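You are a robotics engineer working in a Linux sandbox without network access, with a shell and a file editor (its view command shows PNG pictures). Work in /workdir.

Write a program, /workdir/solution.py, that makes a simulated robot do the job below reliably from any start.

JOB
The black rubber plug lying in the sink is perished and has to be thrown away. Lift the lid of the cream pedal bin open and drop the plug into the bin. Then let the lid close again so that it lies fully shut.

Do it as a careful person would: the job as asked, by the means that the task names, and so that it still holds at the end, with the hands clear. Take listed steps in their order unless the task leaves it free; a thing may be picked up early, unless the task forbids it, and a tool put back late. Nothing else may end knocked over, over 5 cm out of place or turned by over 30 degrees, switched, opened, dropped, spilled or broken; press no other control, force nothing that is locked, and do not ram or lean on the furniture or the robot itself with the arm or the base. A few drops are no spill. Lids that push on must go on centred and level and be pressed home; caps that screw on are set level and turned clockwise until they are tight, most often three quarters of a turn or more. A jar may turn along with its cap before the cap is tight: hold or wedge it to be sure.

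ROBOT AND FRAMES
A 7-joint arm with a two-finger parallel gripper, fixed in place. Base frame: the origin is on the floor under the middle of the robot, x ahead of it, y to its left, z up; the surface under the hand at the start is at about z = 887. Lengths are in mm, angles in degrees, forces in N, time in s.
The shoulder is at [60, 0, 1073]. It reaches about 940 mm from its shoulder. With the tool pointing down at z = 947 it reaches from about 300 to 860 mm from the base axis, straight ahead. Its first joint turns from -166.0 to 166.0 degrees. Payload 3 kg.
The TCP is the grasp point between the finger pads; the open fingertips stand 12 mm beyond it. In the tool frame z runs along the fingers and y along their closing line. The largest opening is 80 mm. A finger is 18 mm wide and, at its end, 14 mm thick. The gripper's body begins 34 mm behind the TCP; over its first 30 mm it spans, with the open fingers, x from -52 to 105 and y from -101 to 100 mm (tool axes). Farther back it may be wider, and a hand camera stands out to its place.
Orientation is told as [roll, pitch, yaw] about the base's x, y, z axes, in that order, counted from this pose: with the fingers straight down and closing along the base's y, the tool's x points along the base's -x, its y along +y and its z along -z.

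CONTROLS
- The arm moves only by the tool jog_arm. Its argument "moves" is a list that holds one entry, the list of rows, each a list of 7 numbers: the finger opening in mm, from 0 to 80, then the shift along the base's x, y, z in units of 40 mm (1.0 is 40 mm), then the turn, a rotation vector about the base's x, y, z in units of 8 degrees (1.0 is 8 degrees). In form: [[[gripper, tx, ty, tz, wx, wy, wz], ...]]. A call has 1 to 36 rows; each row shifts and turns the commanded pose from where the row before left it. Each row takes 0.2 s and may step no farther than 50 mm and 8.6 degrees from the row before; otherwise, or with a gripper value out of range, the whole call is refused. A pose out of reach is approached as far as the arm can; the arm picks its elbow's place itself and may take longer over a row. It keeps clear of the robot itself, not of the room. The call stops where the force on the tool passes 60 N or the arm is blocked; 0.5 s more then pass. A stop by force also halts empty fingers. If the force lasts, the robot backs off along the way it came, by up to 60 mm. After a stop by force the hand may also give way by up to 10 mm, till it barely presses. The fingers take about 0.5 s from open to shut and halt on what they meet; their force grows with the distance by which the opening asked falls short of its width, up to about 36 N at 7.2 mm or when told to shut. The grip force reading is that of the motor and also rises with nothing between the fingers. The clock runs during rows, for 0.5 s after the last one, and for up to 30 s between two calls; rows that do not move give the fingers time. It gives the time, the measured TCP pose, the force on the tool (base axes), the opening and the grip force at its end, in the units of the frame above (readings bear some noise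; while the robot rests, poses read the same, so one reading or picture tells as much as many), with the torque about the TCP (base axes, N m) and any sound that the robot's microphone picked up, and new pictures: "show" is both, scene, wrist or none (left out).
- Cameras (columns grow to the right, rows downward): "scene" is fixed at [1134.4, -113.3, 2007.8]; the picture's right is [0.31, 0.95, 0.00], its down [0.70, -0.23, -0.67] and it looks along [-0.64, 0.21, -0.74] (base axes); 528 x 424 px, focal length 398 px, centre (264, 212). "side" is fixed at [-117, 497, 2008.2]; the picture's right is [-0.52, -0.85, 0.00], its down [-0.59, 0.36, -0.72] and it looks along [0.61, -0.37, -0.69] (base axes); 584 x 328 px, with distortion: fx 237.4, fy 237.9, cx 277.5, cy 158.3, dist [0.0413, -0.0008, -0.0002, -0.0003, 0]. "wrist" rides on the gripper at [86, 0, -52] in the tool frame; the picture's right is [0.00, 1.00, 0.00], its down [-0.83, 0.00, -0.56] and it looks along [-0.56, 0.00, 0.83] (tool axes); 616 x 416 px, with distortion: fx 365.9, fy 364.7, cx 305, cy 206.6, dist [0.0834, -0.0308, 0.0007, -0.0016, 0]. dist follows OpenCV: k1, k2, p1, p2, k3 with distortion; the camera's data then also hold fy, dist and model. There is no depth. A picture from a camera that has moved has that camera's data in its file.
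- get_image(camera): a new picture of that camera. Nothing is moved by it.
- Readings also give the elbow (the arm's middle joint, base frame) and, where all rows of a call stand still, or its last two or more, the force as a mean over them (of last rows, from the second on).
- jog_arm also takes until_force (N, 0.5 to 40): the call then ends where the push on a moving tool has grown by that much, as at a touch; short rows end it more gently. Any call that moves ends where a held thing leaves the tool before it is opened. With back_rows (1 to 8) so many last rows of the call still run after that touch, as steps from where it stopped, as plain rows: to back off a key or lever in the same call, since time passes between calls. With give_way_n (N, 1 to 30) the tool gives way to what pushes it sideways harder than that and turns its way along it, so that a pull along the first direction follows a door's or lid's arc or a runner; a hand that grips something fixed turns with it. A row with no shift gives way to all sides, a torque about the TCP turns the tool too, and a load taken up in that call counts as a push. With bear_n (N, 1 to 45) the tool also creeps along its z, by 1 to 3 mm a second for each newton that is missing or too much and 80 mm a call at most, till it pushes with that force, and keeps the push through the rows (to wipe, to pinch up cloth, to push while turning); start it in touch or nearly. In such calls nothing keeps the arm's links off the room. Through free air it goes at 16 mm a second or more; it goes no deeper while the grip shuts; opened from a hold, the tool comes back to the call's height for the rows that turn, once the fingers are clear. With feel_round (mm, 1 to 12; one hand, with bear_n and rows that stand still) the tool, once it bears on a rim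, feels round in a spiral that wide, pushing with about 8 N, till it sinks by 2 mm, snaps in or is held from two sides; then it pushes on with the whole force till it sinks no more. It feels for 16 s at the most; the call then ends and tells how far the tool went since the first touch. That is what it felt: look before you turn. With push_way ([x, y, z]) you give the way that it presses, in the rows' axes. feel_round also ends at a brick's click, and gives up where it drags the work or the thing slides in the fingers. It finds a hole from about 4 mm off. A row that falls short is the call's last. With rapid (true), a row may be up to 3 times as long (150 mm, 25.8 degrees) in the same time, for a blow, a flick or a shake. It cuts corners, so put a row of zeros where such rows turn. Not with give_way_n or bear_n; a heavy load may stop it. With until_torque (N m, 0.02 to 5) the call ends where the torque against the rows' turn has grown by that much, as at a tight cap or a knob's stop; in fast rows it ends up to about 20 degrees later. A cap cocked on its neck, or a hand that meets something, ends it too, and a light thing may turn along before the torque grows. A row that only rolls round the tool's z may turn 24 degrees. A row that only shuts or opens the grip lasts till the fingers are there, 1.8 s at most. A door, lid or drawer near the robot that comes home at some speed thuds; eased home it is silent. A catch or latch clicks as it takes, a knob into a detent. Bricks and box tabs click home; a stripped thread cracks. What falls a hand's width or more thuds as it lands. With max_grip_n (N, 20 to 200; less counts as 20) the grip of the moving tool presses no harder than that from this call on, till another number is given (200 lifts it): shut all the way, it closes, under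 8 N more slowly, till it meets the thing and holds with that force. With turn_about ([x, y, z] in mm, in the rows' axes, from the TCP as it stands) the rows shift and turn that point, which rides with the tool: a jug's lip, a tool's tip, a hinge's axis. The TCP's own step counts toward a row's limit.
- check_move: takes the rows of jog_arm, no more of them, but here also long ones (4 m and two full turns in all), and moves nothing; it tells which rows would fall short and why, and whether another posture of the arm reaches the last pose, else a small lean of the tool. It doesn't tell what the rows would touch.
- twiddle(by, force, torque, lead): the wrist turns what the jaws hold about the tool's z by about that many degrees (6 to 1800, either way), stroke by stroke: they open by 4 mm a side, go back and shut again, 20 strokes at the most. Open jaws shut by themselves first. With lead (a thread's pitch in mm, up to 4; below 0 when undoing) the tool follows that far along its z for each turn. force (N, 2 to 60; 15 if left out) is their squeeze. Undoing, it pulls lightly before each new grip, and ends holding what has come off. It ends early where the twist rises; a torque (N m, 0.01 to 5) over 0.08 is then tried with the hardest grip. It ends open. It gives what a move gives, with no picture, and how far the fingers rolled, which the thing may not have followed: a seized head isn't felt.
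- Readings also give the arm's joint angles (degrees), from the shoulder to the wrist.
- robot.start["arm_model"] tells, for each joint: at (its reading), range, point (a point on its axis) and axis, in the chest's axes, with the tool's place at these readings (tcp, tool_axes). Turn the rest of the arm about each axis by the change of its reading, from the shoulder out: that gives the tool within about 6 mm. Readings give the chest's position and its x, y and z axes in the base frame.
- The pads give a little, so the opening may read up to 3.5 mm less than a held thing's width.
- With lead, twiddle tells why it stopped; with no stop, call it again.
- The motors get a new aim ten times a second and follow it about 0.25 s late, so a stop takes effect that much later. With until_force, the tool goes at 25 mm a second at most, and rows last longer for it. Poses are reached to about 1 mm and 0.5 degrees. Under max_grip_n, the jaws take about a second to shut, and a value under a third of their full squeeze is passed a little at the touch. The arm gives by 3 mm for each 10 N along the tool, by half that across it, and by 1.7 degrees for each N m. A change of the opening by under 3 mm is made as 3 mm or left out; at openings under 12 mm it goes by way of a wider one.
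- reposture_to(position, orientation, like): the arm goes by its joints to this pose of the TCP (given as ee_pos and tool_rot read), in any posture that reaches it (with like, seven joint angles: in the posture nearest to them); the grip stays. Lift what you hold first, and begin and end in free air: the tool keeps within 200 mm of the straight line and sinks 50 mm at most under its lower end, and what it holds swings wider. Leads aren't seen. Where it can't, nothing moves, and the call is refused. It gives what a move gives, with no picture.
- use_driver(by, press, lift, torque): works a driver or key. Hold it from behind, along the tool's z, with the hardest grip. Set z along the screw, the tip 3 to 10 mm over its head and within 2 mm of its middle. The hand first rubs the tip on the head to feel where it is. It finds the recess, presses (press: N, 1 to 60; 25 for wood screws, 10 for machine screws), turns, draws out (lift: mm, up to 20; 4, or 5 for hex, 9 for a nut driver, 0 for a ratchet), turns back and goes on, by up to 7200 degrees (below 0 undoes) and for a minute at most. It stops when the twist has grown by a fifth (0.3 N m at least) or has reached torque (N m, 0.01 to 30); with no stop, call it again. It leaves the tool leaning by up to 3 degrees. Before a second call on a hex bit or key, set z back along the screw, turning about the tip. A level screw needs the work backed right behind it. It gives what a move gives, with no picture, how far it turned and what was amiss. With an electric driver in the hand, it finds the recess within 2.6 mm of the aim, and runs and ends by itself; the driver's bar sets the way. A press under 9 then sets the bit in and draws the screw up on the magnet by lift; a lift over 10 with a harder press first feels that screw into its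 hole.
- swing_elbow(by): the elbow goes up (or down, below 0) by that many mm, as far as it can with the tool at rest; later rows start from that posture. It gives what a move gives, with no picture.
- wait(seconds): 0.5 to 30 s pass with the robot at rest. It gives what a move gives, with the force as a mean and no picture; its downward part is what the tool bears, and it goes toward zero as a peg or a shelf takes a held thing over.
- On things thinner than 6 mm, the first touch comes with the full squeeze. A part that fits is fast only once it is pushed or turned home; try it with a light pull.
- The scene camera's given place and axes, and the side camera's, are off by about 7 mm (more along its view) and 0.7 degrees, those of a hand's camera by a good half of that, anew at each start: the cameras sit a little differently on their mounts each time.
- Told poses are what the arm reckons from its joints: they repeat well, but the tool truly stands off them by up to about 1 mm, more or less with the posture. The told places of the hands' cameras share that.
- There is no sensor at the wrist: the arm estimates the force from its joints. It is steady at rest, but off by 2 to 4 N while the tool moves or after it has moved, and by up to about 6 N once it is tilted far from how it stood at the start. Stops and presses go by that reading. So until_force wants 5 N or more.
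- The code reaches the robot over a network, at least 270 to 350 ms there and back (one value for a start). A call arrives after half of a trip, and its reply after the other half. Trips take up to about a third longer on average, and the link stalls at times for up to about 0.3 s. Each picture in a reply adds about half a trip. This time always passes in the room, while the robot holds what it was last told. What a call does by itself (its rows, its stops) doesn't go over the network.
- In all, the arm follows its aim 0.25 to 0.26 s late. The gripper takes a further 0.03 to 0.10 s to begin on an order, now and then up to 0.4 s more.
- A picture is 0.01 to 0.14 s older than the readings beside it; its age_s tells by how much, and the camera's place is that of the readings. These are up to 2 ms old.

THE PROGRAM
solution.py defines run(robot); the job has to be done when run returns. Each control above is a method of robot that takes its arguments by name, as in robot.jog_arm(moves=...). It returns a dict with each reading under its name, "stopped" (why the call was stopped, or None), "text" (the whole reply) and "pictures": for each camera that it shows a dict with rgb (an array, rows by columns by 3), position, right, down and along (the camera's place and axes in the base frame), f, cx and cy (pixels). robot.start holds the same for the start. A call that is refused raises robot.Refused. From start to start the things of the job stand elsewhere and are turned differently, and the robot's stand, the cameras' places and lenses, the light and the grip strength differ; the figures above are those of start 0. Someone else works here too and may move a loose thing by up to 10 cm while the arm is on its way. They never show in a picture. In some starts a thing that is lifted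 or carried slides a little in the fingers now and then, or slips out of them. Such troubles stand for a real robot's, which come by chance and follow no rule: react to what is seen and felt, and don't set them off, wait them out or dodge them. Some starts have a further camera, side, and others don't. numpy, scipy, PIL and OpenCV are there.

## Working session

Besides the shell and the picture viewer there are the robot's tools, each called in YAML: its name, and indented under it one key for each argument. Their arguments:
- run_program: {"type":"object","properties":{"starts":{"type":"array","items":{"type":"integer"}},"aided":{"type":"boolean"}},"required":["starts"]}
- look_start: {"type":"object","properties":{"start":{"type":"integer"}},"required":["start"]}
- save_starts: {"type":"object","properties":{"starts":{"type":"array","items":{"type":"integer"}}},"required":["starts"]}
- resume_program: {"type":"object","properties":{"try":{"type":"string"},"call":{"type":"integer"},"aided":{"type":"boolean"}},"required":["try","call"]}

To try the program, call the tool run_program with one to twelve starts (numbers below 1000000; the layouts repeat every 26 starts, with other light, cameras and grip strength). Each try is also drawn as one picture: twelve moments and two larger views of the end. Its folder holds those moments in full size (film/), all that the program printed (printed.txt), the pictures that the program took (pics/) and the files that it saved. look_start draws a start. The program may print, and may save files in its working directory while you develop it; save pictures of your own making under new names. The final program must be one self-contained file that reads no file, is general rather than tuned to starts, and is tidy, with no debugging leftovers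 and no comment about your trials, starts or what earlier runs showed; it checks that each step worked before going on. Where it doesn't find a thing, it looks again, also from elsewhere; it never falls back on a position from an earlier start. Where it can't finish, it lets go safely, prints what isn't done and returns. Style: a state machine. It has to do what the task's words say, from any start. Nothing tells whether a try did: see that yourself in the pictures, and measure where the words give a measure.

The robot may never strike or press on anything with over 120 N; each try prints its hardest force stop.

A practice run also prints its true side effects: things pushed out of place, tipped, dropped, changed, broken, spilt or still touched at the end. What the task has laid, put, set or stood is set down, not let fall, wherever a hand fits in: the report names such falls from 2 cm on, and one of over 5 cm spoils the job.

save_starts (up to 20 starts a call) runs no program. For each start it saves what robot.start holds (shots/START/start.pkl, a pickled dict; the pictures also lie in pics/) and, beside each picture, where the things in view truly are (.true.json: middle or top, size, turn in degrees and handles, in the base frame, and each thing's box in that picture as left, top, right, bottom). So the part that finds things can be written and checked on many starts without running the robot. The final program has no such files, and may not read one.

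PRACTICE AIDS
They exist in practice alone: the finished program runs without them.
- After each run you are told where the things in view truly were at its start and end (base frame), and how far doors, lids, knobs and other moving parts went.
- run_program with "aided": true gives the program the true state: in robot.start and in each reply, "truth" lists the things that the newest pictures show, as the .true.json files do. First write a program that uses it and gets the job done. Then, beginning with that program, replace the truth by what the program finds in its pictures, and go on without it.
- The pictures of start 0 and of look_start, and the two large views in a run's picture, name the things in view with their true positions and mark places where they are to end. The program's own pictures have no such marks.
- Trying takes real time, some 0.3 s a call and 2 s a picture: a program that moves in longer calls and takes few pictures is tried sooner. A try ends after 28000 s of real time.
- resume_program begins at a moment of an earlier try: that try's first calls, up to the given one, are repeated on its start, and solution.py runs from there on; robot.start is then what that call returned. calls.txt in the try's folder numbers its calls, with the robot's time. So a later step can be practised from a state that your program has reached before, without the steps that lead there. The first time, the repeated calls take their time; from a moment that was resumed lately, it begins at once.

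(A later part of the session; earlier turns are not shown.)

```bash
cd /workdir/dev && ls -la . parts && cat parts/p1.py
```

```text
.:
total 17120
drwxr-xr-x 3 agent agent     4096 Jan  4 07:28 .
drwxr-xr-x 7 agent agent     4096 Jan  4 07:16 ..
-rw-r--r-- 1 agent agent   174667 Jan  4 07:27 a.jpg
-rw-r--r-- 1 agent agent     2963 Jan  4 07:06 ba.py
-rw-r--r-- 1 agent agent     2398 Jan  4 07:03 base.py
-rw-r--r-- 1 agent agent 13077210 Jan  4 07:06 c19.pkl
-rw-r--r-- 1 agent agent     1754 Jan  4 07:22 fit8.pkl
-rw-r--r-- 1 agent agent     1453 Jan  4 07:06 kin0.py
-rw-r--r-- 1 agent agent     4854 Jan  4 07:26 lay.pkl
-rw-r--r-- 1 agent agent   791353 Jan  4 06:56 m_scene0.jpg
-rw-r--r-- 1 agent agent   842288 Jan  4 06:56 m_scene1.jpg
-rw-r--r-- 1 agent agent   810496 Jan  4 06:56 m_scene2.jpg
-rw-r--r-- 1 agent agent   553999 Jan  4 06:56 m_wrist0.jpg
-rw-r--r-- 1 agent agent   611528 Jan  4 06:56 m_wrist1.jpg
-rw-r--r-- 1 agent agent   596045 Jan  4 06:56 m_wrist2.jpg
drwxr-xr-x 2 agent agent     4096 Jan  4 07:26 parts
-rw-r--r-- 1 agent agent     1360 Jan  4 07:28 plan_test.py
-rw-r--r-- 1 agent agent     2848 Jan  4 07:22 shape.py
-rw-r--r-- 1 agent agent     1046 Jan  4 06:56 table.py
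-rw-r--r-- 1 agent agent     1483 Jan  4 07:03 util.py
-rw-r--r-- 1 agent agent     1448 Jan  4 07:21 vis_test.py

parts:
total 56
drwxr-xr-x 2 agent agent  4096 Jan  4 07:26 .
drwxr-xr-x 3 agent agent  4096 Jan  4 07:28 ..
-rw-r--r-- 1 agent agent  7470 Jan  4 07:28 p1.py
-rw-r--r-- 1 agent agent 16939 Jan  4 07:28 p2.py
-rw-r--r-- 1 agent agent 17010 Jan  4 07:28 p3.py
"""Throw the rubber plug from the sink into the pedal bin.

The wrist camera finds the sink, the bin and the plug by their outlines. The lid is led open
and shut with its tab held loosely between the fingers; near upright it stands by itself.
Every move is first tried on a model of the arm and the furniture.
Lengths are in mm and angles in degrees; poses are 4 x 4 matrices in the base frame.
"""
import copy

import cv2
import numpy as np
from scipy.optimize import least_squares
from scipy.sparse.csgraph import dijkstra
from scipy.spatial.transform import Rotation

# Sink frame: origin in the middle of the bowl next to the draining board, at worktop height,
# x toward the wall, y toward the second bowl.
WORKTOP_Z = 887.0  # nominal height, where the search begins
BOWL_HALF = np.array([223.5, 199.0])
BOWL_CORNER = 64.0
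BOWL_FILLET = 40.0
BOWL_DEPTH = 240.0
BOWL_PITCH = 430.0
WORKTOP_LOW = np.array([-307.0, -672.0])
WORKTOP_HIGH = np.array([318.0, 720.0])
FIXED_BOXES = np.array([
    [[368, -2000, -1000], [900, 2000, 2000]],  # wall
    [[345, -2000, -1000], [900, -700, 2000]],  # door frame
    [[318, -672, -1000], [400, 720, 70]],  # upstand
    [[300, 95, 80], [400, 295, 720]],  # pipes and mixer body
    [[130, 40, 695], [400, 360, 1500]],  # water heater
    [[318, -610, 515], [400, -515, 630]],  # extractor switch
    [[60, 480, 630], [400, 2000, 1200]],  # shelves
    [[-280, 720, -1000], [400, 2000, 480]],  # cabinet
], float)
TAP_RODS = [((311, 194, 60), (311, 194, 190), 35), ((311, 194, 65), (120, 125, 62), 28),
            ((311, 194, 190), (265, 270, 220), 18)]

# Bin frame: origin in the middle of its foot, x toward the tab. Boxes are (low, high) corners.
BIN_RADIUS = 124.5
BODY_RADIUS = 122.2
BIN_HEIGHT = 345.0
FOOT_TOP = 27.0
COLLAR_FOOT = 339.3
LID_FOOT = 349.0
LID_SKIRT = 10.0
LID_TOP = 378.0
HINGE = np.array([-125.0, 0.0, 349.0])
TAB = np.array([[115.0, -35.5, 351.7], [144.4, 35.5, 356.3]])
HINGE_BLOCK = np.array([[-130.0, -35.0, 323.0], [-122.0, 35.0, 359.0]])
PEDAL = np.array([[122.0, -46.0, 35.0], [174.5, 46.0, 43.0]])
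LID_OPEN = 87.0  # the lid is left standing at this angle
LID_SHUT = 0.8  # it counts as shut below this one

PLUG_RADIUS = 33.0
PLUG_RIM = 2.5  # height of the disc's edge when the knob is up
KNOB_HEIGHT = 24.0
PLUG_LEAN = 46.0  # slope of the disc when the plug rests on its knob and its edge

X, Y, Z = np.eye(3)
DOWN = np.diag([-1.0, 1.0, -1.0])  # the tool's axes at zero roll, pitch and yaw


# ---------------------------------------------------------------------------- geometry

def turn(axis, degrees):
    """Rotation matrices about an axis, for one angle or an array of them."""
    vectors = np.radians(np.asarray(degrees, float))[..., None] * axis
    return Rotation.from_rotvec(vectors.reshape(-1, 3)).as_matrix().reshape(vectors.shape + (3,))


def pose(position=(0, 0, 0), axes=np.eye(3)):
    position = np.asarray(position, float)
    result = np.zeros(np.broadcast_shapes(position.shape[:-1], axes.shape[:-2]) + (4, 4))
    result[..., :3, :3], result[..., :3, 3], result[..., 3, 3] = axes, position, 1
    return result


def upright(x, y, z, yaw):
    return pose([x, y, z], turn(Z, yaw))


def out_of(frame, points):
    """Points given in a frame, as seen from outside it."""
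    return np.asarray(points, float) @ frame[:3, :3].T + frame[:3, 3]


def carried(frames, points):
    """The same n points out of each of many frames: shape (..., n, 3)."""
    return points @ np.swapaxes(frames[..., :3, :3], -1, -2) + frames[..., None, :3, 3]


def into(frame, points):
    return (np.asarray(points, float) - frame[:3, 3]) @ frame[:3, :3]


def length(vectors):
    return np.sqrt(np.einsum('...i,...i', vectors, vectors))


def unit(vectors):
    return vectors / np.maximum(length(vectors), 1e-9)[..., None]


def heading(degrees):
    angle = np.radians(np.asarray(degrees, float))
    return np.stack([np.cos(angle), np.sin(angle), np.zeros_like(angle)], -1)


def bearing(vector):
    return np.degrees(np.arctan2(vector[..., 1], vector[..., 0]))


def grid(*ranges):
    return np.stack(np.meshgrid(*ranges, indexing='ij'), -1).astype(float)


def lid_swing(angle):
    """What opening the lid by this angle does to a point of it, in the bin frame."""
    return pose(HINGE, turn(Y, -np.asarray(angle, float))) @ pose(-HINGE)


def beyond(excess):
    """Signed distance from a shape, from how far a point lies past it along each axis."""
    return length(np.maximum(excess, 0)) + np.minimum(excess.max(-1), 0)


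def box_distance(points, low, high):
    return beyond(np.maximum(low - points, points - high))


def drum_distance(points, radius, foot, top):
    height = points[..., 2]
    return beyond(np.stack([length(points[..., :2]) - radius,
                            np.maximum(foot - height, height - top)], -1))


def rod_distance(points, start, end, radius):
    offset, along = points - start, np.subtract(end, start)
    share = np.clip(offset @ along / (along @ along), 0, 1)
    return length(offset - share[..., None] * along) - radius


def bowl_distance(points):
    """Level distance from the nearer bowl's rim (sink frame), below zero inside it."""
    across = np.minimum(abs(points[..., 1]), abs(points[..., 1] - BOWL_PITCH))
    return beyond(np.stack([abs(points[..., 0]), across], -1) - BOWL_HALF + BOWL_CORNER) - BOWL_CORNER


# ---------------------------------------------------------------------------- the robot's build

SHOULDER = np.array([60.0, 0.0, 1073.0])
JOINT_SIGN = np.array([1, 1, 1, -1, 1, -1, 1])
JOINT_ZERO = np.array([0, 0, 0, 0, 0, 180, 45])
JOINT_RANGE = np.array([[-164, -99, -164, 27, -164, -33, -209], [164, 99, 164, 174, 164, 179, 119]])
LINKS = [pose(X * offset, turn(X, twist)) @ pose(Z * rise) for offset, twist, rise in
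         [(0, 0, 0), (0, -90, 0), (0, 90, 316), (82.5, 90, 0), (-82.5, -90, 384), (0, 90, 0), (88, 90, 0)]]
LINKS.append(pose(Z * 207, turn(Z, 135)))
CAMERA = pose([86, 0, -51.3], turn(Y, -34.3) @ turn(Z, 90))  # in the tool frame
PAD_THICK = 9.5
PAD_TIP = 9.0
FULL_OPENING = 80.0
COLUMN = ((60, 0, 0), (60, 0, 1073), 125)
MAST = [((-157, 175, 700), (-150, 175, 1550), 30), ((-126, 130, 1550), (-126, 226, 1550), 85)]

# Balls (x, y, z, radius) that wrap the links, by link; the last set wraps the hand and camera.
BALLS = {
    1: np.array([(0, -120, 0, 60), (0, -170, 0, 60)]),
    2: np.array([(0, 0, -100, 60), (20, 20, -55, 58), (80, 60, 0, 58), (80, 20, 0, 58)]),
    3: np.array([(0, 0, 20, 58), (0, 0, 60, 58), (-60, 50, 20, 60), (-82, 95, 0, 60)]),
    4: np.array([(0, 0, -230, 60), (0, 45, -180, 52), (0, 80, -130, 36), (0, 90, -75, 36),
                 (0, 78, 0, 56), (0, 40, 0, 56)]),
    5: np.array([(0, 0, 5, 54), (88, 38, 0, 52), (88, -12, 0, 52)]),
    6: np.array([(0, 0, 75, 50), (45, 45, 82, 34)]),
    7: np.array([(0, y, z, radius) for y in (-78, -40, 0, 40, 78) for z, radius in ((-54, 27), (-82, 31))]
                + [(88, 0, -62, 27), (55, 0, -82, 24), (-37, 0, -62, 28)]),
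}
BALL_RADII = np.concatenate([balls[:, 3] for balls in BALLS.values()])
BALL_LINKS = np.concatenate([np.full(len(balls), link) for link, balls in BALLS.items()])
SELF_PAIRS = np.nonzero((BALL_LINKS[:, None] >= 5) & (BALL_LINKS <= 2) | (BALL_LINKS[:, None] == 7) & (BALL_LINKS == 4))
LOAD_BALLS = np.array([(0, 0, 18, 42), (0, 22, -12, 30), (0, -22, -12, 30)], float)  # fingers with the plug
SEED_RANGE = np.array([[-60, -50, -70, 50, -110, 0, -180], [60, 60, 70, 140, 110, 140, 90]])
```

```bash
cd /workdir/dev && cat parts/p2.py
```

```text
# ---------------------------------------------------------------------------- pictures

class Picture:
    """A wrist picture. A mount is the camera's error of place and tilt, in its own axes."""

    def __init__(self, data, opening):
        self.opening, self.fingers_masked = opening, True
        self.frame = pose(data['position'], np.array([data['right'], data['down'], data['along']]).T)
        self.focal = np.array([data['f'], data.get('fy', data['f'])])
        self.centre = np.array([data['cx'], data['cy']])
        self.dist = np.array(data.get('dist', np.zeros(5)), float)
        rgb = np.asarray(data['rgb'], np.float32)
        self.size = np.array(rgb.shape[1::-1])
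        self.grey = cv2.GaussianBlur(rgb.mean(2), (0, 0), 0.7) + 12

    def with_fingers(self):
        twin = copy.copy(self)
        twin.fingers_masked = False
        return twin

    def camera(self, mount):
        return self.frame @ pose(mount[:3], turn(mount[3:], 1))

    def through_lens(self, local):
        depth = np.maximum(local[..., 2], 1)
        x, y = local[..., 0] / depth, local[..., 1] / depth
        k1, k2, p1, p2, k3 = self.dist
        r2 = np.minimum(x * x + y * y, 2)
        scale = 1 + r2 * (k1 + r2 * (k2 + r2 * k3)) + 2 * np.clip(p1 * y + p2 * x, -0.1, 0.1)
        return np.stack([x * scale + p2 * r2, y * scale + p1 * r2], -1) * self.focal + self.centre

    def project(self, points, mount):
        return self.through_lens(into(self.camera(mount), points))

    def shows(self, pixels):
        """Which pixels lie in the picture and clear of the fingers."""
        inside = ((pixels > 3) & (pixels < self.size - 4)).all(-1)
        x, y = np.moveaxis((pixels - self.centre) / self.focal, -1, 0)
        half = self.opening / 2
        fingers = (y > 0.24) & (abs(x) > (half - 11) / 98) & (abs(x) < (half + 20) / 88 + 1.6 * (y - 0.24))
        return inside & ~(fingers & self.fingers_masked)

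    def sample(self, pixels):
        flat = np.clip(pixels, -9, 9999).astype(np.float32).reshape(-1, 2)
        rows = np.resize(flat, (len(flat) // 1024 + 1, 1024, 2))
        values = cv2.remap(self.grey, rows, None, cv2.INTER_LINEAR, borderMode=cv2.BORDER_REPLICATE)
        return values.ravel()[:len(flat)].reshape(pixels.shape[:-1])

    def contrast(self, dark, bright, scale=0.5):
        """From -1 to 1: how much darker the first pixels are than the second; 0 if unseen."""
        ratio = np.log(self.sample(bright) / self.sample(dark))
        return np.tanh(ratio / scale) * (self.shows(dark) & self.shows(bright))

    def find_edges(self, pixels, normals, signed, reach):
        """The best step in brightness near each pixel along its normal, and if it is a clear one."""
        offsets = np.arange(-reach - 1.5, reach + 1.6, 0.5)
        profile = self.sample(pixels[:, None] + offsets[:, None] * normals[:, None])
        slope = profile[:, 4:] - profile[:, :-4]
        slope = np.where(signed[:, None], slope, abs(slope))
        offsets, strength = offsets[2:-2], slope / profile[:, 2:-2]
        peak = (slope[:, 1:-1] >= slope[:, :-2]) & (slope[:, 1:-1] > slope[:, 2:])
        merit = peak * (np.tanh(strength / 0.6) * np.exp(-0.7 * (offsets / reach) ** 2))[:, 1:-1]
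        rows, best = np.arange(len(pixels)), merit.argmax(1) + 1
        before, at, after = (slope[rows, best + k] for k in (-1, 0, 1))
        shift = offsets[best] + 0.25 * (after - before) / np.maximum(2 * at - before - after, 1e-6)
        clear = (merit.max(1) > 0.05) & (at > 5)
        return pixels + np.where(clear, shift, 0)[:, None] * normals, clear


# An outline has one row for each point: its place, the edge's direction, a direction toward
# the brighter side, and 1 if that side is known to be brighter.

def outline(points, along, brighter, signed=True):
    return np.concatenate([*np.broadcast_arrays(points, along, brighter),
                           np.full((len(points), 1), float(signed))], 1)


def line(start, end, count, brighter, signed=True):
    return outline(np.linspace(start, end, count), unit(np.subtract(end, start)), brighter, signed)


def moved(frame, edges):
    axes = frame[:3, :3].T
    return np.hstack([out_of(frame, edges[:, :3]), edges[:, 3:6] @ axes, edges[:, 6:9] @ axes, edges[:, 9:]])


def behind_bin(points, eye, radius=BIN_RADIUS + 2, top=BIN_HEIGHT + 18):
    """Which points (bin frame) the bin hides from the eye."""
    way = eye - points
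    span = np.maximum((way[..., :2] ** 2).sum(-1), 1e-6)
    over = np.clip((top - points[..., 2]) / np.maximum(way[..., 2], 1e-6), 0, 1)
    share = np.clip(-(points[..., :2] * way[..., :2]).sum(-1) / span, 0, over)
    return (length(points[..., :2] + share[..., None] * way[..., :2]) < radius) & (points[..., 2] < top)


def box_outline(box, eye):
    """The silhouette of a black box, without its rounded corners."""
    facing = np.array([eye < box[0], eye > box[1]])
    edges = [np.zeros((0, 10))]
    for along, a, b in ((0, 1, 2), (1, 2, 0), (2, 0, 1)):
        count = int((box[1, along] - box[0, along] - 10) / 3)
        for i, j in np.ndindex(2, 2):
            if facing[i, a] != facing[j, b] and count > 1:
                ends, outward = box + [[5], [-5]], np.zeros(3)
                ends[:, a], ends[:, b] = box[i, a], box[j, b]
                outward[a], outward[b] = 2 * i - 1, 2 * j - 1
                edges.append(line(*ends, count, outward))
    return np.vstack(edges)


def body_outline(eye):
    """The bin's sides, its black foot and its black collar, seen from the eye (bin frame)."""
    half = np.degrees(np.arccos(min(BODY_RADIUS / max(length(eye[:2]), 1), 1)))
    if half < 25:
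        return np.zeros((0, 10))
    out = heading(bearing(eye) + np.linspace(12 - half, half - 12, 30))
    along = np.cross(Z, out)
    edges = [outline(out * BODY_RADIUS + Z * FOOT_TOP, along, Z),
             outline(out * BIN_RADIUS + Z * COLLAR_FOOT, along, -Z)]
    for side in heading(bearing(eye) + np.array([-half, half])):
        edges.append(line(side * BODY_RADIUS + Z * 60, side * BODY_RADIUS + Z * 300, 14, -side, False))
    return np.vstack(edges)


def fittings_outline(eye):
    edges = np.vstack([box_outline(HINGE_BLOCK, eye), box_outline(PEDAL, eye)[::2]])
    return edges[~behind_bin(edges[:, :3], eye)]


def lid_outline(eye, angle):
    """The lid's rim and tab at this angle, seen from the eye; both are given in the lid's frame."""
    out = heading(np.r_[-155:-20:6, 23:158:6])
    rim = outline(out * BIN_RADIUS + Z * LID_FOOT, np.cross(Z, out), Z, angle < 10)
    if angle < 10:
        rim = rim[out @ eye > BIN_RADIUS + 15]
    else:
        rim[(out @ eye > BIN_RADIUS) != (eye[2] > LID_FOOT), 2] += LID_SKIRT
    tab = box_outline(TAB, eye)
    hidden = length(tab[:, :2]) < BIN_RADIUS + 3
    if eye[2] > LID_FOOT or angle < 10:
        hidden |= behind_bin(tab[:, :3], eye)
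    return np.vstack([rim, tab[~hidden]])


def behind_lid(points, eye, angle):
    """Which points (bin frame) the open lid hides from the eye."""
    points, eye = (into(lid_swing(angle), p) - Z * LID_FOOT for p in (points, eye))
    crosses = points[..., 2] * eye[..., 2] < 0
    share = points[..., 2] / np.where(crosses, points[..., 2] - eye[..., 2], 1)
    return crosses & (length((points + share[..., None] * (eye - points))[..., :2]) < BIN_RADIUS + 12)


def bin_outline(eye, angle):
    """The bin without its lid, which stands at this angle."""
    edges = body_outline(eye)
    if angle > 10 and eye[2] > BIN_HEIGHT + 40:
        out = heading(np.arange(0, 360, 5))
        out = out[out @ eye < BIN_RADIUS]
        edges = np.vstack([edges, outline(out * (BIN_RADIUS - 1) + Z * (BIN_HEIGHT + 2), np.cross(Z, out), out)])
    covered = (abs(edges[:, 1]) < 48) & (edges[:, 2] > 310) & ((edges[:, 0] < 0) | (angle < 10))
    edges = np.vstack([edges[~covered], fittings_outline(eye)])
    return edges if angle < 10 else edges[~behind_lid(edges[:, :3], eye, angle)]


def plug_outline():
    out = heading(np.arange(0, 360, 7.5))
    return outline(out * PLUG_RADIUS, np.cross(Z, out), out)


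def rim_outline():
    """The rims of the two bowls (sink frame)."""
    edges, inner = [], np.append(BOWL_HALF - BOWL_CORNER, 0)
    for quarter in range(0, 360, 90):
        first, second = (np.sign(heading(quarter + k)) * inner for k in (-45, 45))
        out, bend = heading(quarter), heading(quarter + np.array([22.5, 45, 67.5]))
        edges.append(line(first + out * BOWL_CORNER, second + out * BOWL_CORNER, 11, out))
        edges.append(outline(second + bend * BOWL_CORNER, np.cross(Z, bend), bend))
    edges = np.vstack(edges)
    return np.vstack([edges, moved(pose(Y * BOWL_PITCH), edges)])


def pad_outline(opening):
    """The edges of the black finger pads, in the frame of the wrist camera as it should sit."""
    edges, inner = [], opening / 2
    for side in (-1, 1):
        back = side * (inner + PAD_THICK)
        edges += [line([8.8, back, -6], [8.8, back, 6], 12, side * Y),
                  line([8.8, side * (inner + 2), PAD_TIP], [8.8, side * (inner + 7), PAD_TIP], 6, Z, False),
                  line([8.8, back + side, PAD_TIP], [8.8, back + 3 * side, PAD_TIP], 4, Z, False)]
    return moved(np.linalg.inv(CAMERA), np.vstack(edges))


def drawn(picture, edges, mount):
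    """Pixels of an outline (base frame), with normals toward the brighter side."""
    points = edges[..., :3]
    pixels, ahead, bright = picture.project([points, points + edges[..., 3:6], points + edges[..., 6:9]], mount)
    normals = unit((ahead - pixels)[..., ::-1] * [1, -1])
    return pixels, normals * np.where((normals * (bright - pixels)).sum(-1, keepdims=True) < 0, -1, 1)


def evidence(picture, edges, mount, gap, shifts=np.zeros(3)):
    """How well an outline (base frame) fits the picture, for each of the shifts given to it."""
    points = edges[:, :3] + shifts[..., None, :]
    normals = drawn(picture, edges, mount)[1] * gap
    pixels = picture.project(points, mount)
    contrast = picture.contrast(pixels - normals, pixels + normals)
    contrast = np.where(edges[:, 9] > 0, contrast, abs(contrast))
    return ((contrast - 0.15) * picture.shows(pixels)).sum(-1)


class Match:
    """Points of an outline, paired with the edges that a picture shows near them."""

    def __init__(self, picture, edges, frame, mount, reach):
        pixels, normals = drawn(picture, moved(frame, edges), mount)
        seen = picture.shows(pixels)
        found, clear = picture.find_edges(pixels, normals, edges[:, 9] > 0, reach)
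        keep = seen & clear
        self.picture, self.expected = picture, seen.sum()
        self.points, self.pixels, self.normals = edges[keep, :3], found[keep], normals[keep]

    def errors(self, frame, mount):
        return ((self.picture.project(out_of(frame, self.points), mount) - self.pixels) * self.normals).sum(1)


def fit(things, start, spread, mount_of, reaches):
    """Adjust parameters until outlines lie on the pictures' edges.

    A thing is (picture, frame_of(parameters), outline_of(eye)); spread tells how far each
    parameter is expected from its start. Gives the parameters and, for each thing, the number
    of its points that lie on an edge and the number that should be in view.
    """
    start, spread = np.asarray(start, float), np.asarray(spread, float)
    change = np.zeros(len(start))

    def match(values, reach):
        mount = mount_of(values)
        return [Match(picture, outline_of(into(frame_of(values), picture.camera(mount)[:3, 3])),
                      frame_of(values), mount, reach) for picture, frame_of, outline_of in things]

    def errors(matches, values):
        return [m.errors(thing[1](values), mount_of(values)) for m, thing in zip(matches, things)]

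    def misfit(trial, matches, scale):
        error = np.concatenate(errors(matches, start + trial * spread)) / scale
        return np.append(np.sign(error) * np.sqrt(np.log1p(error ** 2)) * min(scale, 1), trial)

    for reach in reaches:
        matches = match(start + change * spread, reach)
        change = least_squares(misfit, change, args=(matches, reach / 4), max_nfev=12, ftol=1e-4).x
    values = start + change * spread
    matches = match(values, 3)
    return values, np.array([[(abs(e) < 1.5).sum(), m.expected] for m, e in zip(matches, errors(matches, values))])


# ---------------------------------------------------------------------------- searches

def search_mount(pictures):
    """The camera's error of place, from where it shows the finger pads."""
    shifts = grid(np.arange(-9, 9.1, 0.5), np.arange(-9, 9.1, 0.5), np.arange(-17, 17.1, 1)).reshape(-1, 3)
    score = sum(evidence(p.with_fingers(), moved(p.frame, pad_outline(p.opening)), np.zeros(6), 2.5,
                         -shifts @ p.frame[:3, :3].T) for p in pictures)
    return np.append(shifts[score.argmax()], np.zeros(3))


def search_sink(pictures, mount):
    """Rough x, y, z and yaw of the sink, by laying the bowls' rims on a plan view."""
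    cell, rim = 8.0, rim_outline()
    ground = grid(np.arange(-900, 1700, cell), np.arange(-1700, 1700, cell), [WORKTOP_Z])[:, :, 0]
    slopes, views = np.zeros(ground.shape[:2] + (2,), np.float32), np.zeros(ground.shape[:2], np.float32)
    for picture in pictures:
        pixels = picture.project(ground, mount)
        seen = cv2.erode(picture.shows(pixels).astype(np.uint8), np.ones((5, 5)))
        plan = cv2.GaussianBlur(np.log(picture.sample(pixels)), (0, 0), 1.2)
        slope = np.stack(np.gradient(plan), -1)
        slopes += slope * (seen / (length(slope) + 0.05))[..., None]
        views += seen
    slopes /= np.maximum(views, 1)[..., None]
    border = int(length(rim[:, :3]).max() / cell) + 2
    places = ground[border:-border, border:-border]
    rows, columns = places.shape[:2]
    best = (-np.inf, None)
    for yaw in np.arange(-120, 120, 2.0):
        score = np.zeros((rows, columns), np.float32)
        for edge in moved(upright(0, 0, 0, yaw), rim).astype(np.float32):
            i, j = np.rint(edge[:2] / cell).astype(int) + border
            window = slopes[i:i + rows, j:j + columns]
            score += window[..., 0] * edge[6] + window[..., 1] * edge[7]
        score[places @ heading(yaw) < -WORKTOP_LOW[0]] = -np.inf  # the robot stands in front
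        if score.max() > best[0]:
            best = (score.max(), np.append(places.reshape(-1, 3)[score.argmax()], yaw))
    return best[1]


def support(pictures, mount, frame, outline_of, shifts=np.zeros(3)):
    return sum(evidence(p, moved(frame, outline_of(into(frame, p.camera(mount)[:3, 3]))), mount, 2.5, shifts)
               for p in pictures)


def search_bin(pictures, mount, sink):
    """Rough x, y and z of a bin that stands on the draining board, and its likeliest yaws."""
    tiles = out_of(sink, grid(np.arange(-240, 241, 40), np.arange(-620, -219, 40), [0]).reshape(-1, 3))
    shifts = grid(np.arange(-18, 19, 4), np.arange(-18, 19, 4), [0]).reshape(-1, 3) @ sink[:3, :3].T
    scores = np.array([support(pictures, mount, pose(tile), body_outline, shifts) for tile in tiles])
    place = (tiles[:, None] + shifts).reshape(-1, 3)[scores.argmax()]
    place = fit([(p, pose, body_outline) for p in pictures], place, [5, 5, 0.5], lambda _: mount, (6,))[0]
    yaws = np.arange(0, 360, 2.0)
    scores = np.array([support(pictures, mount, upright(*place, yaw),
                               lambda eye: np.vstack([fittings_outline(eye), lid_outline(eye, 0)])) for yaw in yaws])
    best = yaws[scores.argmax()]
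    opposite = heading(yaws) @ heading(best) < 0.7
    return place, [best, yaws[opposite][scores[opposite].argmax()]]


def search_lid(pictures, mount, bin_frame):
    """Rough angle of the lid."""
    angles = np.r_[0:10:0.5, 10:96]
    return max(angles, key=lambda angle: support(pictures, mount, bin_frame @ lid_swing(angle),
                                                 lambda eye: lid_outline(eye, angle)))


def plug_score(picture, mount, centres, axes):
    """From -1 to 1: how much like the plug a disc at each centre looks, dark inside all round."""
    out = heading(np.arange(0, 360, 15)) @ axes.T
    inner, outer = (picture.project(centres[:, None] + out * (PLUG_RADIUS + gap), mount) for gap in (-3, 3))
    contrast = picture.contrast(inner, outer, 0.2)
    return contrast.mean(1) - 0.5 * contrast.std(1)


def search_plug(picture, mount, spots, overturned):
    """The best pose of the plug's disc over these spots of a level surface, and its score."""
    lies = [(PLUG_RIM, np.eye(3))]
    if overturned:
        height = PLUG_RADIUS * np.sin(np.radians(PLUG_LEAN)) + 1
        lies += [(height, turn(Z, yaw) @ turn(Y, PLUG_LEAN)) for yaw in range(0, 360, 15)]
    best = (-1, None)
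    for height, axes in lies if len(spots) else []:
        scores = plug_score(picture, mount, spots + Z * height, axes)
        if scores.max() > best[0]:
            best = (scores.max(), pose(spots[scores.argmax()] + Z * height, axes))
    return best
```

```bash
cd /workdir/dev && cat parts/p3.py; cat plan_test.py
```

```text
# ---------------------------------------------------------------------------- arm model

def link_frames(joints):
    """Poses of the seven links and of the tool, for joint readings of shape (..., 7)."""
    angles = np.radians(joints * JOINT_SIGN + JOINT_ZERO)
    cos, sin = np.cos(angles)[..., None], np.sin(angles)[..., None]
    frames = np.empty(angles.shape[:-1] + (8, 4, 4))
    frame = np.broadcast_to(pose(SHOULDER), frames[..., 0, :, :].shape)
    for k, link in enumerate(LINKS):
        frame = (frame.reshape(-1, 4) @ link).reshape(frame.shape)
        if k < 7:
            x, y, c, s = frame[..., 0], frame[..., 1], cos[..., k, :], sin[..., k, :]
            frame[..., 0], frame[..., 1] = x * c + y * s, y * c - x * s
        frames[..., k, :, :] = frame
    return frames


def tool_pose(joints):
    return link_frames(joints)[..., 7, :, :]


def pose_gap(start, end):
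    """The shift and the rotation vector (degrees) that lead from one pose to another."""
    rotation = end[..., :3, :3] @ np.swapaxes(start[..., :3, :3], -1, -2)
    sine = (rotation - np.swapaxes(rotation, -1, -2))[..., [2, 0, 1], [1, 2, 0]] / 2
    angle = np.arctan2(length(sine), (np.trace(rotation, axis1=-2, axis2=-1) - 1) / 2)
    return end[..., :3, 3] - start[..., :3, 3], unit(sine) * np.degrees(angle)[..., None]


def solve(joints, goal, rounds):
    """Bring the tool to the goal with the least joint motion, as the arm itself does.

    Gives the joints and whether they reach the goal.
    """
    for _ in range(rounds):
        frames = link_frames(joints)
        shift, spin = pose_gap(frames[..., 7, :, :], goal)
        axes = frames[..., :7, :3, 2] * JOINT_SIGN[:, None]
        levers = (frames[..., 7:, :3, 3] - frames[..., :7, :3, 3]) / 1000
        effect = np.concatenate([np.cross(axes, levers), axes], -1)
        wanted = np.concatenate([shift / 1000, np.radians(spin)], -1)[..., None]
        step = effect @ np.linalg.solve(np.swapaxes(effect, -1, -2) @ effect + 5e-5 * np.eye(6), wanted)
        step = np.degrees(step[..., 0])
        step /= np.maximum(abs(step).max(-1, keepdims=True) / 25, 1)
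        joints = np.clip(joints + step, *JOINT_RANGE)
    shift, spin = pose_gap(tool_pose(joints), goal)
    return joints, (length(shift) < 1.5) & (length(spin) < 1)


def finger_balls(opening):
    return np.array([(0, side * (opening / 2 + out), z, radius)
                     for side in (-1, 1) for out, z, radius in ((7, 2, 14), (13, -20, 18))])


def self_clearance(centres):
    """How far the arm's balls stay from each other, from the robot's column and from its mast."""
    gaps = [rod_distance(centres, *rod) - BALL_RADII for rod in MAST]
    outer = BALL_LINKS >= 4
    gaps.append(rod_distance(centres[..., outer, :], *COLUMN) - BALL_RADII[outer])
    first, second = SELF_PAIRS
    gaps.append(length(centres[..., first, :] - centres[..., second, :]) - BALL_RADII[first] - BALL_RADII[second])
    return np.concatenate(gaps, -1).min(-1)


class Room:
    """Where the sink unit and the bin stand, and how far the lid is open."""

    def __init__(self, sink, bin_frame, lid):
        self.sink, self.bin, self.lid = sink, bin_frame, lid

    def furniture_distance(self, points):
        points = into(self.sink, points)
        height = points[..., 2]
        inside = -bowl_distance(points) + np.minimum(height, 0) * 0.03  # the bowls taper
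        hollow = BOWL_FILLET - beyond(BOWL_FILLET - np.stack([inside, height + BOWL_DEPTH], -1))
        hollow = np.where((height > 0) & (inside > 0), np.hypot(height, inside), hollow)
        block = box_distance(points, np.append(WORKTOP_LOW, -1000), np.append(WORKTOP_HIGH, 5))
        return np.min([np.maximum(block, hollow)] + [box_distance(points, *box) for box in FIXED_BOXES]
                      + [rod_distance(points, *rod) for rod in TAP_RODS], 0)

    def bin_distance(self, points, lid):
        points = into(self.bin, points)
        on_lid = into(lid_swing(lid), points)
        return np.min([drum_distance(points, BIN_RADIUS, 0, BIN_HEIGHT + 2), box_distance(points, *PEDAL),
                       box_distance(points, *HINGE_BLOCK), box_distance(on_lid, *TAB),
                       drum_distance(on_lid, BIN_RADIUS, LID_FOOT, LID_FOOT + LID_SKIRT + 6),
                       drum_distance(on_lid, BIN_RADIUS - 15, LID_FOOT, LID_TOP)], 0)

    def distance(self, points, lid):
        return np.minimum(self.furniture_distance(points), self.bin_distance(points, lid))

    def clearance(self, joints, tool_balls, lid):
        """The least gap round the arm and the further balls that ride on its tool."""
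        frames = link_frames(joints)
        centres = np.concatenate([carried(frames[..., k, :, :], balls[:, :3])
                                  for k, balls in [*BALLS.items(), (7, tool_balls)]], -2)
        gaps = self.distance(centres, lid) - np.append(BALL_RADII, tool_balls[:, 3])
        return np.minimum(gaps.min(-1), self_clearance(centres[..., :len(BALL_RADII), :]))

    def hides(self, points, eye):
        """Which points the bin or its lid hides from the eye."""
        points, eye = into(self.bin, points), into(self.bin, eye)
        return behind_bin(points, eye) | behind_lid(points, eye, self.lid)

    def over_worktop(self, points):
        """How far inside the worktop's edge points are, seen from above."""
        return -box_distance(into(self.sink, points)[..., :2], WORKTOP_LOW, WORKTOP_HIGH)


# ---------------------------------------------------------------------------- planning

class Snag(Exception):
    """A step didn't work out."""


class Stroke:
    """Tool poses to be passed in turn, the joints at the first, and the numbers that shaped them."""

    def __init__(self, poses, joints, choice):
        self.poses, self.joints, self.choice = poses, joints, choice


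class Planner:
    """Picks strokes and routes by trying many at random on the arm's model."""

    NO_BALLS = np.zeros((0, 4))
    WANTED_GAP = 28.0
    LEAST_GAP = 4.0

    def __init__(self, room):
        self.room, self.random = room, np.random.default_rng(0)

    def rate(self, poses, seeds, cost, tool_balls, lids):
        """The first joints and the full cost of each stroke; infinite where the arm can't do it."""
        first, gap, slack = seeds.copy(), np.full(len(cost), np.inf), np.full(len(cost), np.inf)
        cost, alive = cost.copy(), np.flatnonzero(np.isfinite(cost))
        joints = seeds[alive]
        for k, lid in enumerate(lids):
            before = joints
            joints, reached = solve(joints, poses[alive, k], 3 if k else 20)
            if k:
                reached &= abs(joints - before).max(1) < 30
                cost[alive] += length(joints - before) / 400
            else:
                first[alive] = joints
            alive, joints = alive[reached], joints[reached]
            slack[alive] = np.minimum(slack[alive], abs(joints[:, None] - JOINT_RANGE).min((1, 2)))
            gap[alive] = np.minimum(gap[alive], self.room.clearance(joints, tool_balls, lid))
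            clear = (gap[alive] > self.LEAST_GAP) & (slack[alive] > 4)
            alive, joints = alive[clear], joints[clear]
        total = np.full(len(cost), np.inf)
        total[alive] = (cost + 5 * np.maximum(1 - gap / self.WANTED_GAP, 0) ** 2
                        + 4 * np.maximum(1 - slack / 22, 0) ** 2 + (first[:, 2] / 130) ** 2)[alive]
        return first, total

    def stroke(self, joints, shape, ranges, tool_balls=NO_BALLS, lids=None, tries=1500):
        """The best stroke of a family: shape(choices) gives poses and costs for choices in the ranges."""
        low, high = np.array(ranges, float).T
        choices = self.random.uniform(low, high, (tries, len(low)))
        poses, cost = shape(choices)
        lids = np.full(poses.shape[1], self.room.lid) if lids is None else lids
        seeds = self.random.uniform(*SEED_RANGE, (tries, 7))
        seeds[:, 0] += bearing(poses[:, 0, :3, 3] - SHOULDER)
        seeds[::4] = joints
        for spread in (0.15, 0.08, 0.04, None):
            first, total = self.rate(poses, seeds, cost, tool_balls, lids)
            total += length(first - joints) / 300
            best = np.argsort(total)[:min(15, np.isfinite(total).sum())]
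            if not len(best):
                raise Snag('no posture of the arm reaches there')
            if spread is None:
                return Stroke(poses[best[0]], first[best[0]], choices[best[0]])
            parents = np.resize(best, tries // 5)
            jitter = spread * (np.arange(len(parents)) >= len(best))[:, None]
            choices = choices[parents] + jitter * (high - low) * self.random.normal(size=(len(parents), len(low)))
            choices = np.clip(choices, low, high)
            seeds = first[parents] + jitter * 150 * self.random.normal(size=(len(parents), 7))
            poses, cost = shape(choices)

    def route(self, start, goal, tool_balls, loaded):
        """Postures that lead to the goal in straight joint moves. A load stays over the worktop."""
        def gaps(joints):
            gap = self.room.clearance(joints, tool_balls, self.room.lid)
            if loaded:
                tool = tool_pose(joints)
                gap = np.min([gap, self.room.over_worktop(tool[:, :3, 3]) - 40, -100 * tool[:, 2, 2]], 0)
            return gap

        ends = np.array([start, goal])
        end_gaps = gaps(ends)

        def is_clear(a, b):
            way = np.linspace(a, b, int(length(b - a) / 1.5) + 2)
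            needed = np.minimum((end_gaps - 2 + 0.4 * length(way[:, None] - ends)).min(1), self.WANTED_GAP)
            return (gaps(way) >= needed).all()

        if is_clear(start, goal):
            return [goal]
        for count, spread in ((150, 15), (400, 28), (800, 45)):
            nodes = start + self.random.uniform(-0.2, 1.2, (count, 1)).clip(0, 1) * (goal - start)
            nodes += self.random.normal(size=(count, 7)) * self.random.uniform(0.3, 1, (count, 1)) * spread
            nodes = np.clip(nodes, JOINT_RANGE[0] + 12, JOINT_RANGE[1] - 12)
            nodes = np.vstack([ends, nodes[gaps(nodes) > self.WANTED_GAP + 10]])
            costs = length(nodes[:, None] - nodes) + 15
            for _ in range(count):
                totals, previous = dijkstra(costs, indices=1, return_predecessors=True)
                if np.isinf(totals[0]):
                    break
                chain = [0]
                while chain[-1] != 1:
                    chain.append(previous[chain[-1]])
                blocked = next(((a, b) for a, b in zip(chain, chain[1:]) if not is_clear(nodes[a], nodes[b])), None)
                if blocked is None:
                    return list(nodes[chain[1:]])
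                costs[blocked] = costs[blocked[::-1]] = np.inf
        raise Snag('no clear way leads there')

    def view(self, joints, target, bearings, elevations, distances, tool_balls):
        """A pose that aims the camera at the target, near the middle of the given ranges."""
        def shape(choices):
            side, elevation, distance, roll = choices.T
            axes = turn(Z, side) @ turn(Y, -90 - elevation) @ turn(Z, roll)
            eye = target - axes[..., 2] * distance[:, None]
            tool = pose(eye, axes @ turn(X, -6)) @ np.linalg.inv(CAMERA)
            cost = sum(((value - np.mean(span)) / np.ptp(span)) ** 2 * 3 for value, span in
                       ((side, bearings), (elevation, elevations), (distance, distances)) if np.ptp(span) < 360)
            return tool[:, None], cost
        return self.stroke(joints, shape, [bearings, elevations, distances, (-180, 180)], tool_balls, tries=600)

    def lid_stroke(self, joints, start, end):
        """Fingers round the tab, along the lid's arc and off again. The choice begins with their opening."""
        angles = np.linspace(start, end, int(abs(end - start) / 5) + 2)
        ranges = [(26, 64), (-1, 1), (-65, 65), (-8, 14), (-10, 10), (-80, 80), (-40, 55), (-35, 35)]
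        return self.stroke(joints, lambda choices: lid_poses(self.room.bin, angles, choices), ranges,
                           lids=np.r_[start, start, angles, end, end], tries=3000)

    def pick_stroke(self, joints, plug):
        """From above the worktop down to the plug."""
        ranges = [(-180, 180), (-45, 45), (-12, 12), (-130, 130), (-130, 130)]
        return self.stroke(joints, lambda choices: pick_poses(plug, self.room.sink[2, 3], choices), ranges,
                           np.array([(0, 0, -25, 15)]), tries=2000)

    def drop_stroke(self, joints):
        """From above the open bin down into its mouth."""
        def shape(choices):
            yaw, side, lean, x, y, height = choices.T
            axes = turn(Z, side) @ turn(Y, lean) @ turn(Z, yaw) @ DOWN
            place = np.stack([x, y, BIN_HEIGHT + height], -1) - axes[..., 2] * 18
            back = unit(Z - axes[..., 2])
            poses = np.stack([self.room.bin @ pose(place + back * rise, axes) for rise in (130, 65, 0)], 1)
            load = carried(poses[:, 0], LOAD_BALLS[:, :3])
            free = (self.room.distance(load, self.room.lid) - LOAD_BALLS[:, 3]).min(1) > 20
            return poses, np.where(free, (lean / 40) ** 2 + (x * x + y * y) / 1500 + height / 40, np.inf)
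        return self.stroke(joints, shape, [(-180, 180), (-180, 180), (0, 60), (-20, 35), (-30, 30), (0, 45)])


def pick_poses(plug, worktop, choices):
    """Ways down to the plug, and their costs: to its knob, or across its disc if it lies overturned."""
    yaw, pitch, roll, x, y = choices.T
    grasp = plug[:3, 3] + Z * (KNOB_HEIGHT - PLUG_RIM)
    if plug[2, 2] < 0.9:
        grasp, roll = plug[:3, 3], roll / 3
        yaw = bearing(plug[:3, 0]) + np.where(yaw > 0, 180, 0)
    axes = turn(Z, yaw) @ turn(Y, pitch) @ turn(X, roll) @ DOWN
    hover = grasp + unit(Z - 2 * axes[..., 2]) * 45
    top = np.stack([hover[:, 0] + x, hover[:, 1] + y, np.full(len(x), max(worktop + 90, grasp[2] + 170))], -1)
    places = [*np.linspace(top, hover, 8), np.broadcast_to(grasp, hover.shape)]
    cost = (pitch / 35) ** 2 + (roll / 10) ** 2 + (x * x + y * y) / 150 ** 2
    return np.stack([pose(place, axes) for place in places], 1), cost


def lid_poses(bin_frame, angles, choices):
    """Tool poses that lead the lid through the angles with its tab between the fingers, and their costs.

    A choice is the opening, the side that the camera is on, and the tool's bearing, lag and lean
    against the lid, once with the lid shut and once with it upright.
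    """
    opening, flip = choices[:, :1], np.where(choices[:, 1:2] > 0, 90, -90)
    share = angles[:, None] / 90
    side, lag, lean = np.moveaxis(choices[:, None, 2:5] * (1 - share) + choices[:, None, 5:8] * share, -1, 0)
    axes = turn(Y, lag) @ turn(X, lean) @ turn(Z, side) @ turn(Y, -90) @ turn(Z, flip)
    across = axes[..., 1] * np.sign(axes[..., 2:, 1])
    place = Y * (side / 8)[..., None] - axes[..., 2] * PAD_TIP * Y
    face = carried(pose(place, axes), grid([-9, 0, 9], [0], np.arange(PAD_TIP, -34, -3)).reshape(-1, 3))
    upper, lower = (face + (across * sign * opening[..., None] / 2)[..., None, :] for sign in (1, -1))

    def nearest_shift(points):
        return (np.sqrt(np.maximum((BIN_RADIUS + 4.5) ** 2 - points[..., 1] ** 2, 0)) - points[..., 0]).max(-1)

    # The lower finger has to clear the bin at first; later the outer finger goes in up to the lid's rim.
    low_shift = np.maximum(nearest_shift(lower), nearest_shift(lower - across[..., None, :] * 14))
    free_shift = np.minimum(nearest_shift(upper), nearest_shift(lower))
    shift = X * (low_shift + (free_shift - low_shift) * np.clip((angles - 8) / 20, 0, 1))[..., None]
    upper, lower, place = upper + shift[..., None, :], lower + shift[..., None, :], place + shift

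    def at_tab(points):
        return (points[..., 0] < TAB[1, 0] + 1) & (abs(points[..., 1]) < TAB[1, 1] + 1)

    inward = 1 - (length(upper[..., :2]) / (BIN_RADIUS + 2)) ** 2
    dome = LID_TOP - 14 * (1 - np.sqrt(np.maximum(inward, 0)))
    top = np.where(inward > 0, dome, np.where(at_tab(upper), TAB[1, 2], 0))
    bottom = np.where(length(lower[..., :2]) < BIN_RADIUS, LID_FOOT, np.where(at_tab(lower), TAB[0, 2], 999))
    lifting, pressing = (bottom - lower[..., 2]).min(-1), (top - upper[..., 2]).max(-1)
    play = (lifting - pressing) * across[..., 2]

    swing = bin_frame @ lid_swing(angles)
    arc = swing @ pose(place + Z * lifting[..., None], axes)
    loose = (swing @ pose(place + Z * (lifting - np.minimum((lifting - pressing) / 2, 12))[..., None], axes))
    clear = loose @ pose(-Z * 45)
    poses = np.concatenate([clear[:, :1], loose[:, :1], arc, loose[:, -1:], clear[:, -1:]], 1)
    tilt = np.degrees(np.arccos(np.minimum(across[..., 2], 1)))
    cost = ((tilt.max(1) / 35) ** 2 + (abs(side).max(1) / 75) ** 2 + (choices[:, 3:5] ** 2).sum(1) / 300
            + opening[:, 0] / 40 + 3 * np.maximum(1 - play.min(1) / 22, 0) ** 2)
    return poses, np.where((play.min(1) > 10) & (play.max(1) < 70), cost, np.inf)


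import time,sys
from util import *
exec(''.join(open(f'parts/p{i}.py').read() for i in (1,2,3)))
np.set_printoptions(precision=0,suppress=True,linewidth=220)
LAY=pickle.load(open('lay.pkl','rb'))
def track(room,st,lids=None,balls=Planner.NO_BALLS):
    q=st.joints;Q=[];g=[]
    for k,T in enumerate(st.poses):
        q,ok=solve(q,T,4);Q.append(q);g.append(room.clearance(q,balls,room.lid if lids is None else lids[k]))
    Q=np.array(Q);return Q,'gap %.0f slack %.0f'%(min(g),abs(Q[:,None]-JOINT_RANGE).min())
def test(name,k,b,p):
    room=Room(upright(*k),upright(*b),0);P=Planner(room);q=np.array([0,-30,0,75,0,130,0.]);t=time.time();o=[name]
    def rt(q,st,load=False):
        r=P.route(q,st.joints,LOAD_BALLS if load else finger_balls(80),load);o.append('r%d'%len(r))
    try:
        st=P.lid_stroke(q,0,LID_OPEN);rt(q,st);an=np.linspace(0,LID_OPEN,len(st.poses)-4)
        Q,i=track(room,st,np.r_[0,0,an,an[-1],an[-1]]);o+=['LID',st.choice,i];q=Q[-1];room.lid=LID_OPEN
        st=P.pick_stroke(q,pose(p+Z*PLUG_RIM));rt(q,st);Q,i=track(room,st);o+=['PICK',st.choice[1:3],i];q=Q[0]
        st=P.drop_stroke(q);rt(q,st,True);Q,i=track(room,st);o+=['DROP',st.choice[2:],i]
    except Snag as e: o.append('FAIL '+str(e))
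    print(*o,'%.0fs'%(time.time()-t),flush=True)
if __name__=='__main__':
    for s in range(int(sys.argv[1]),26,2): test(s,*LAY[s])
```

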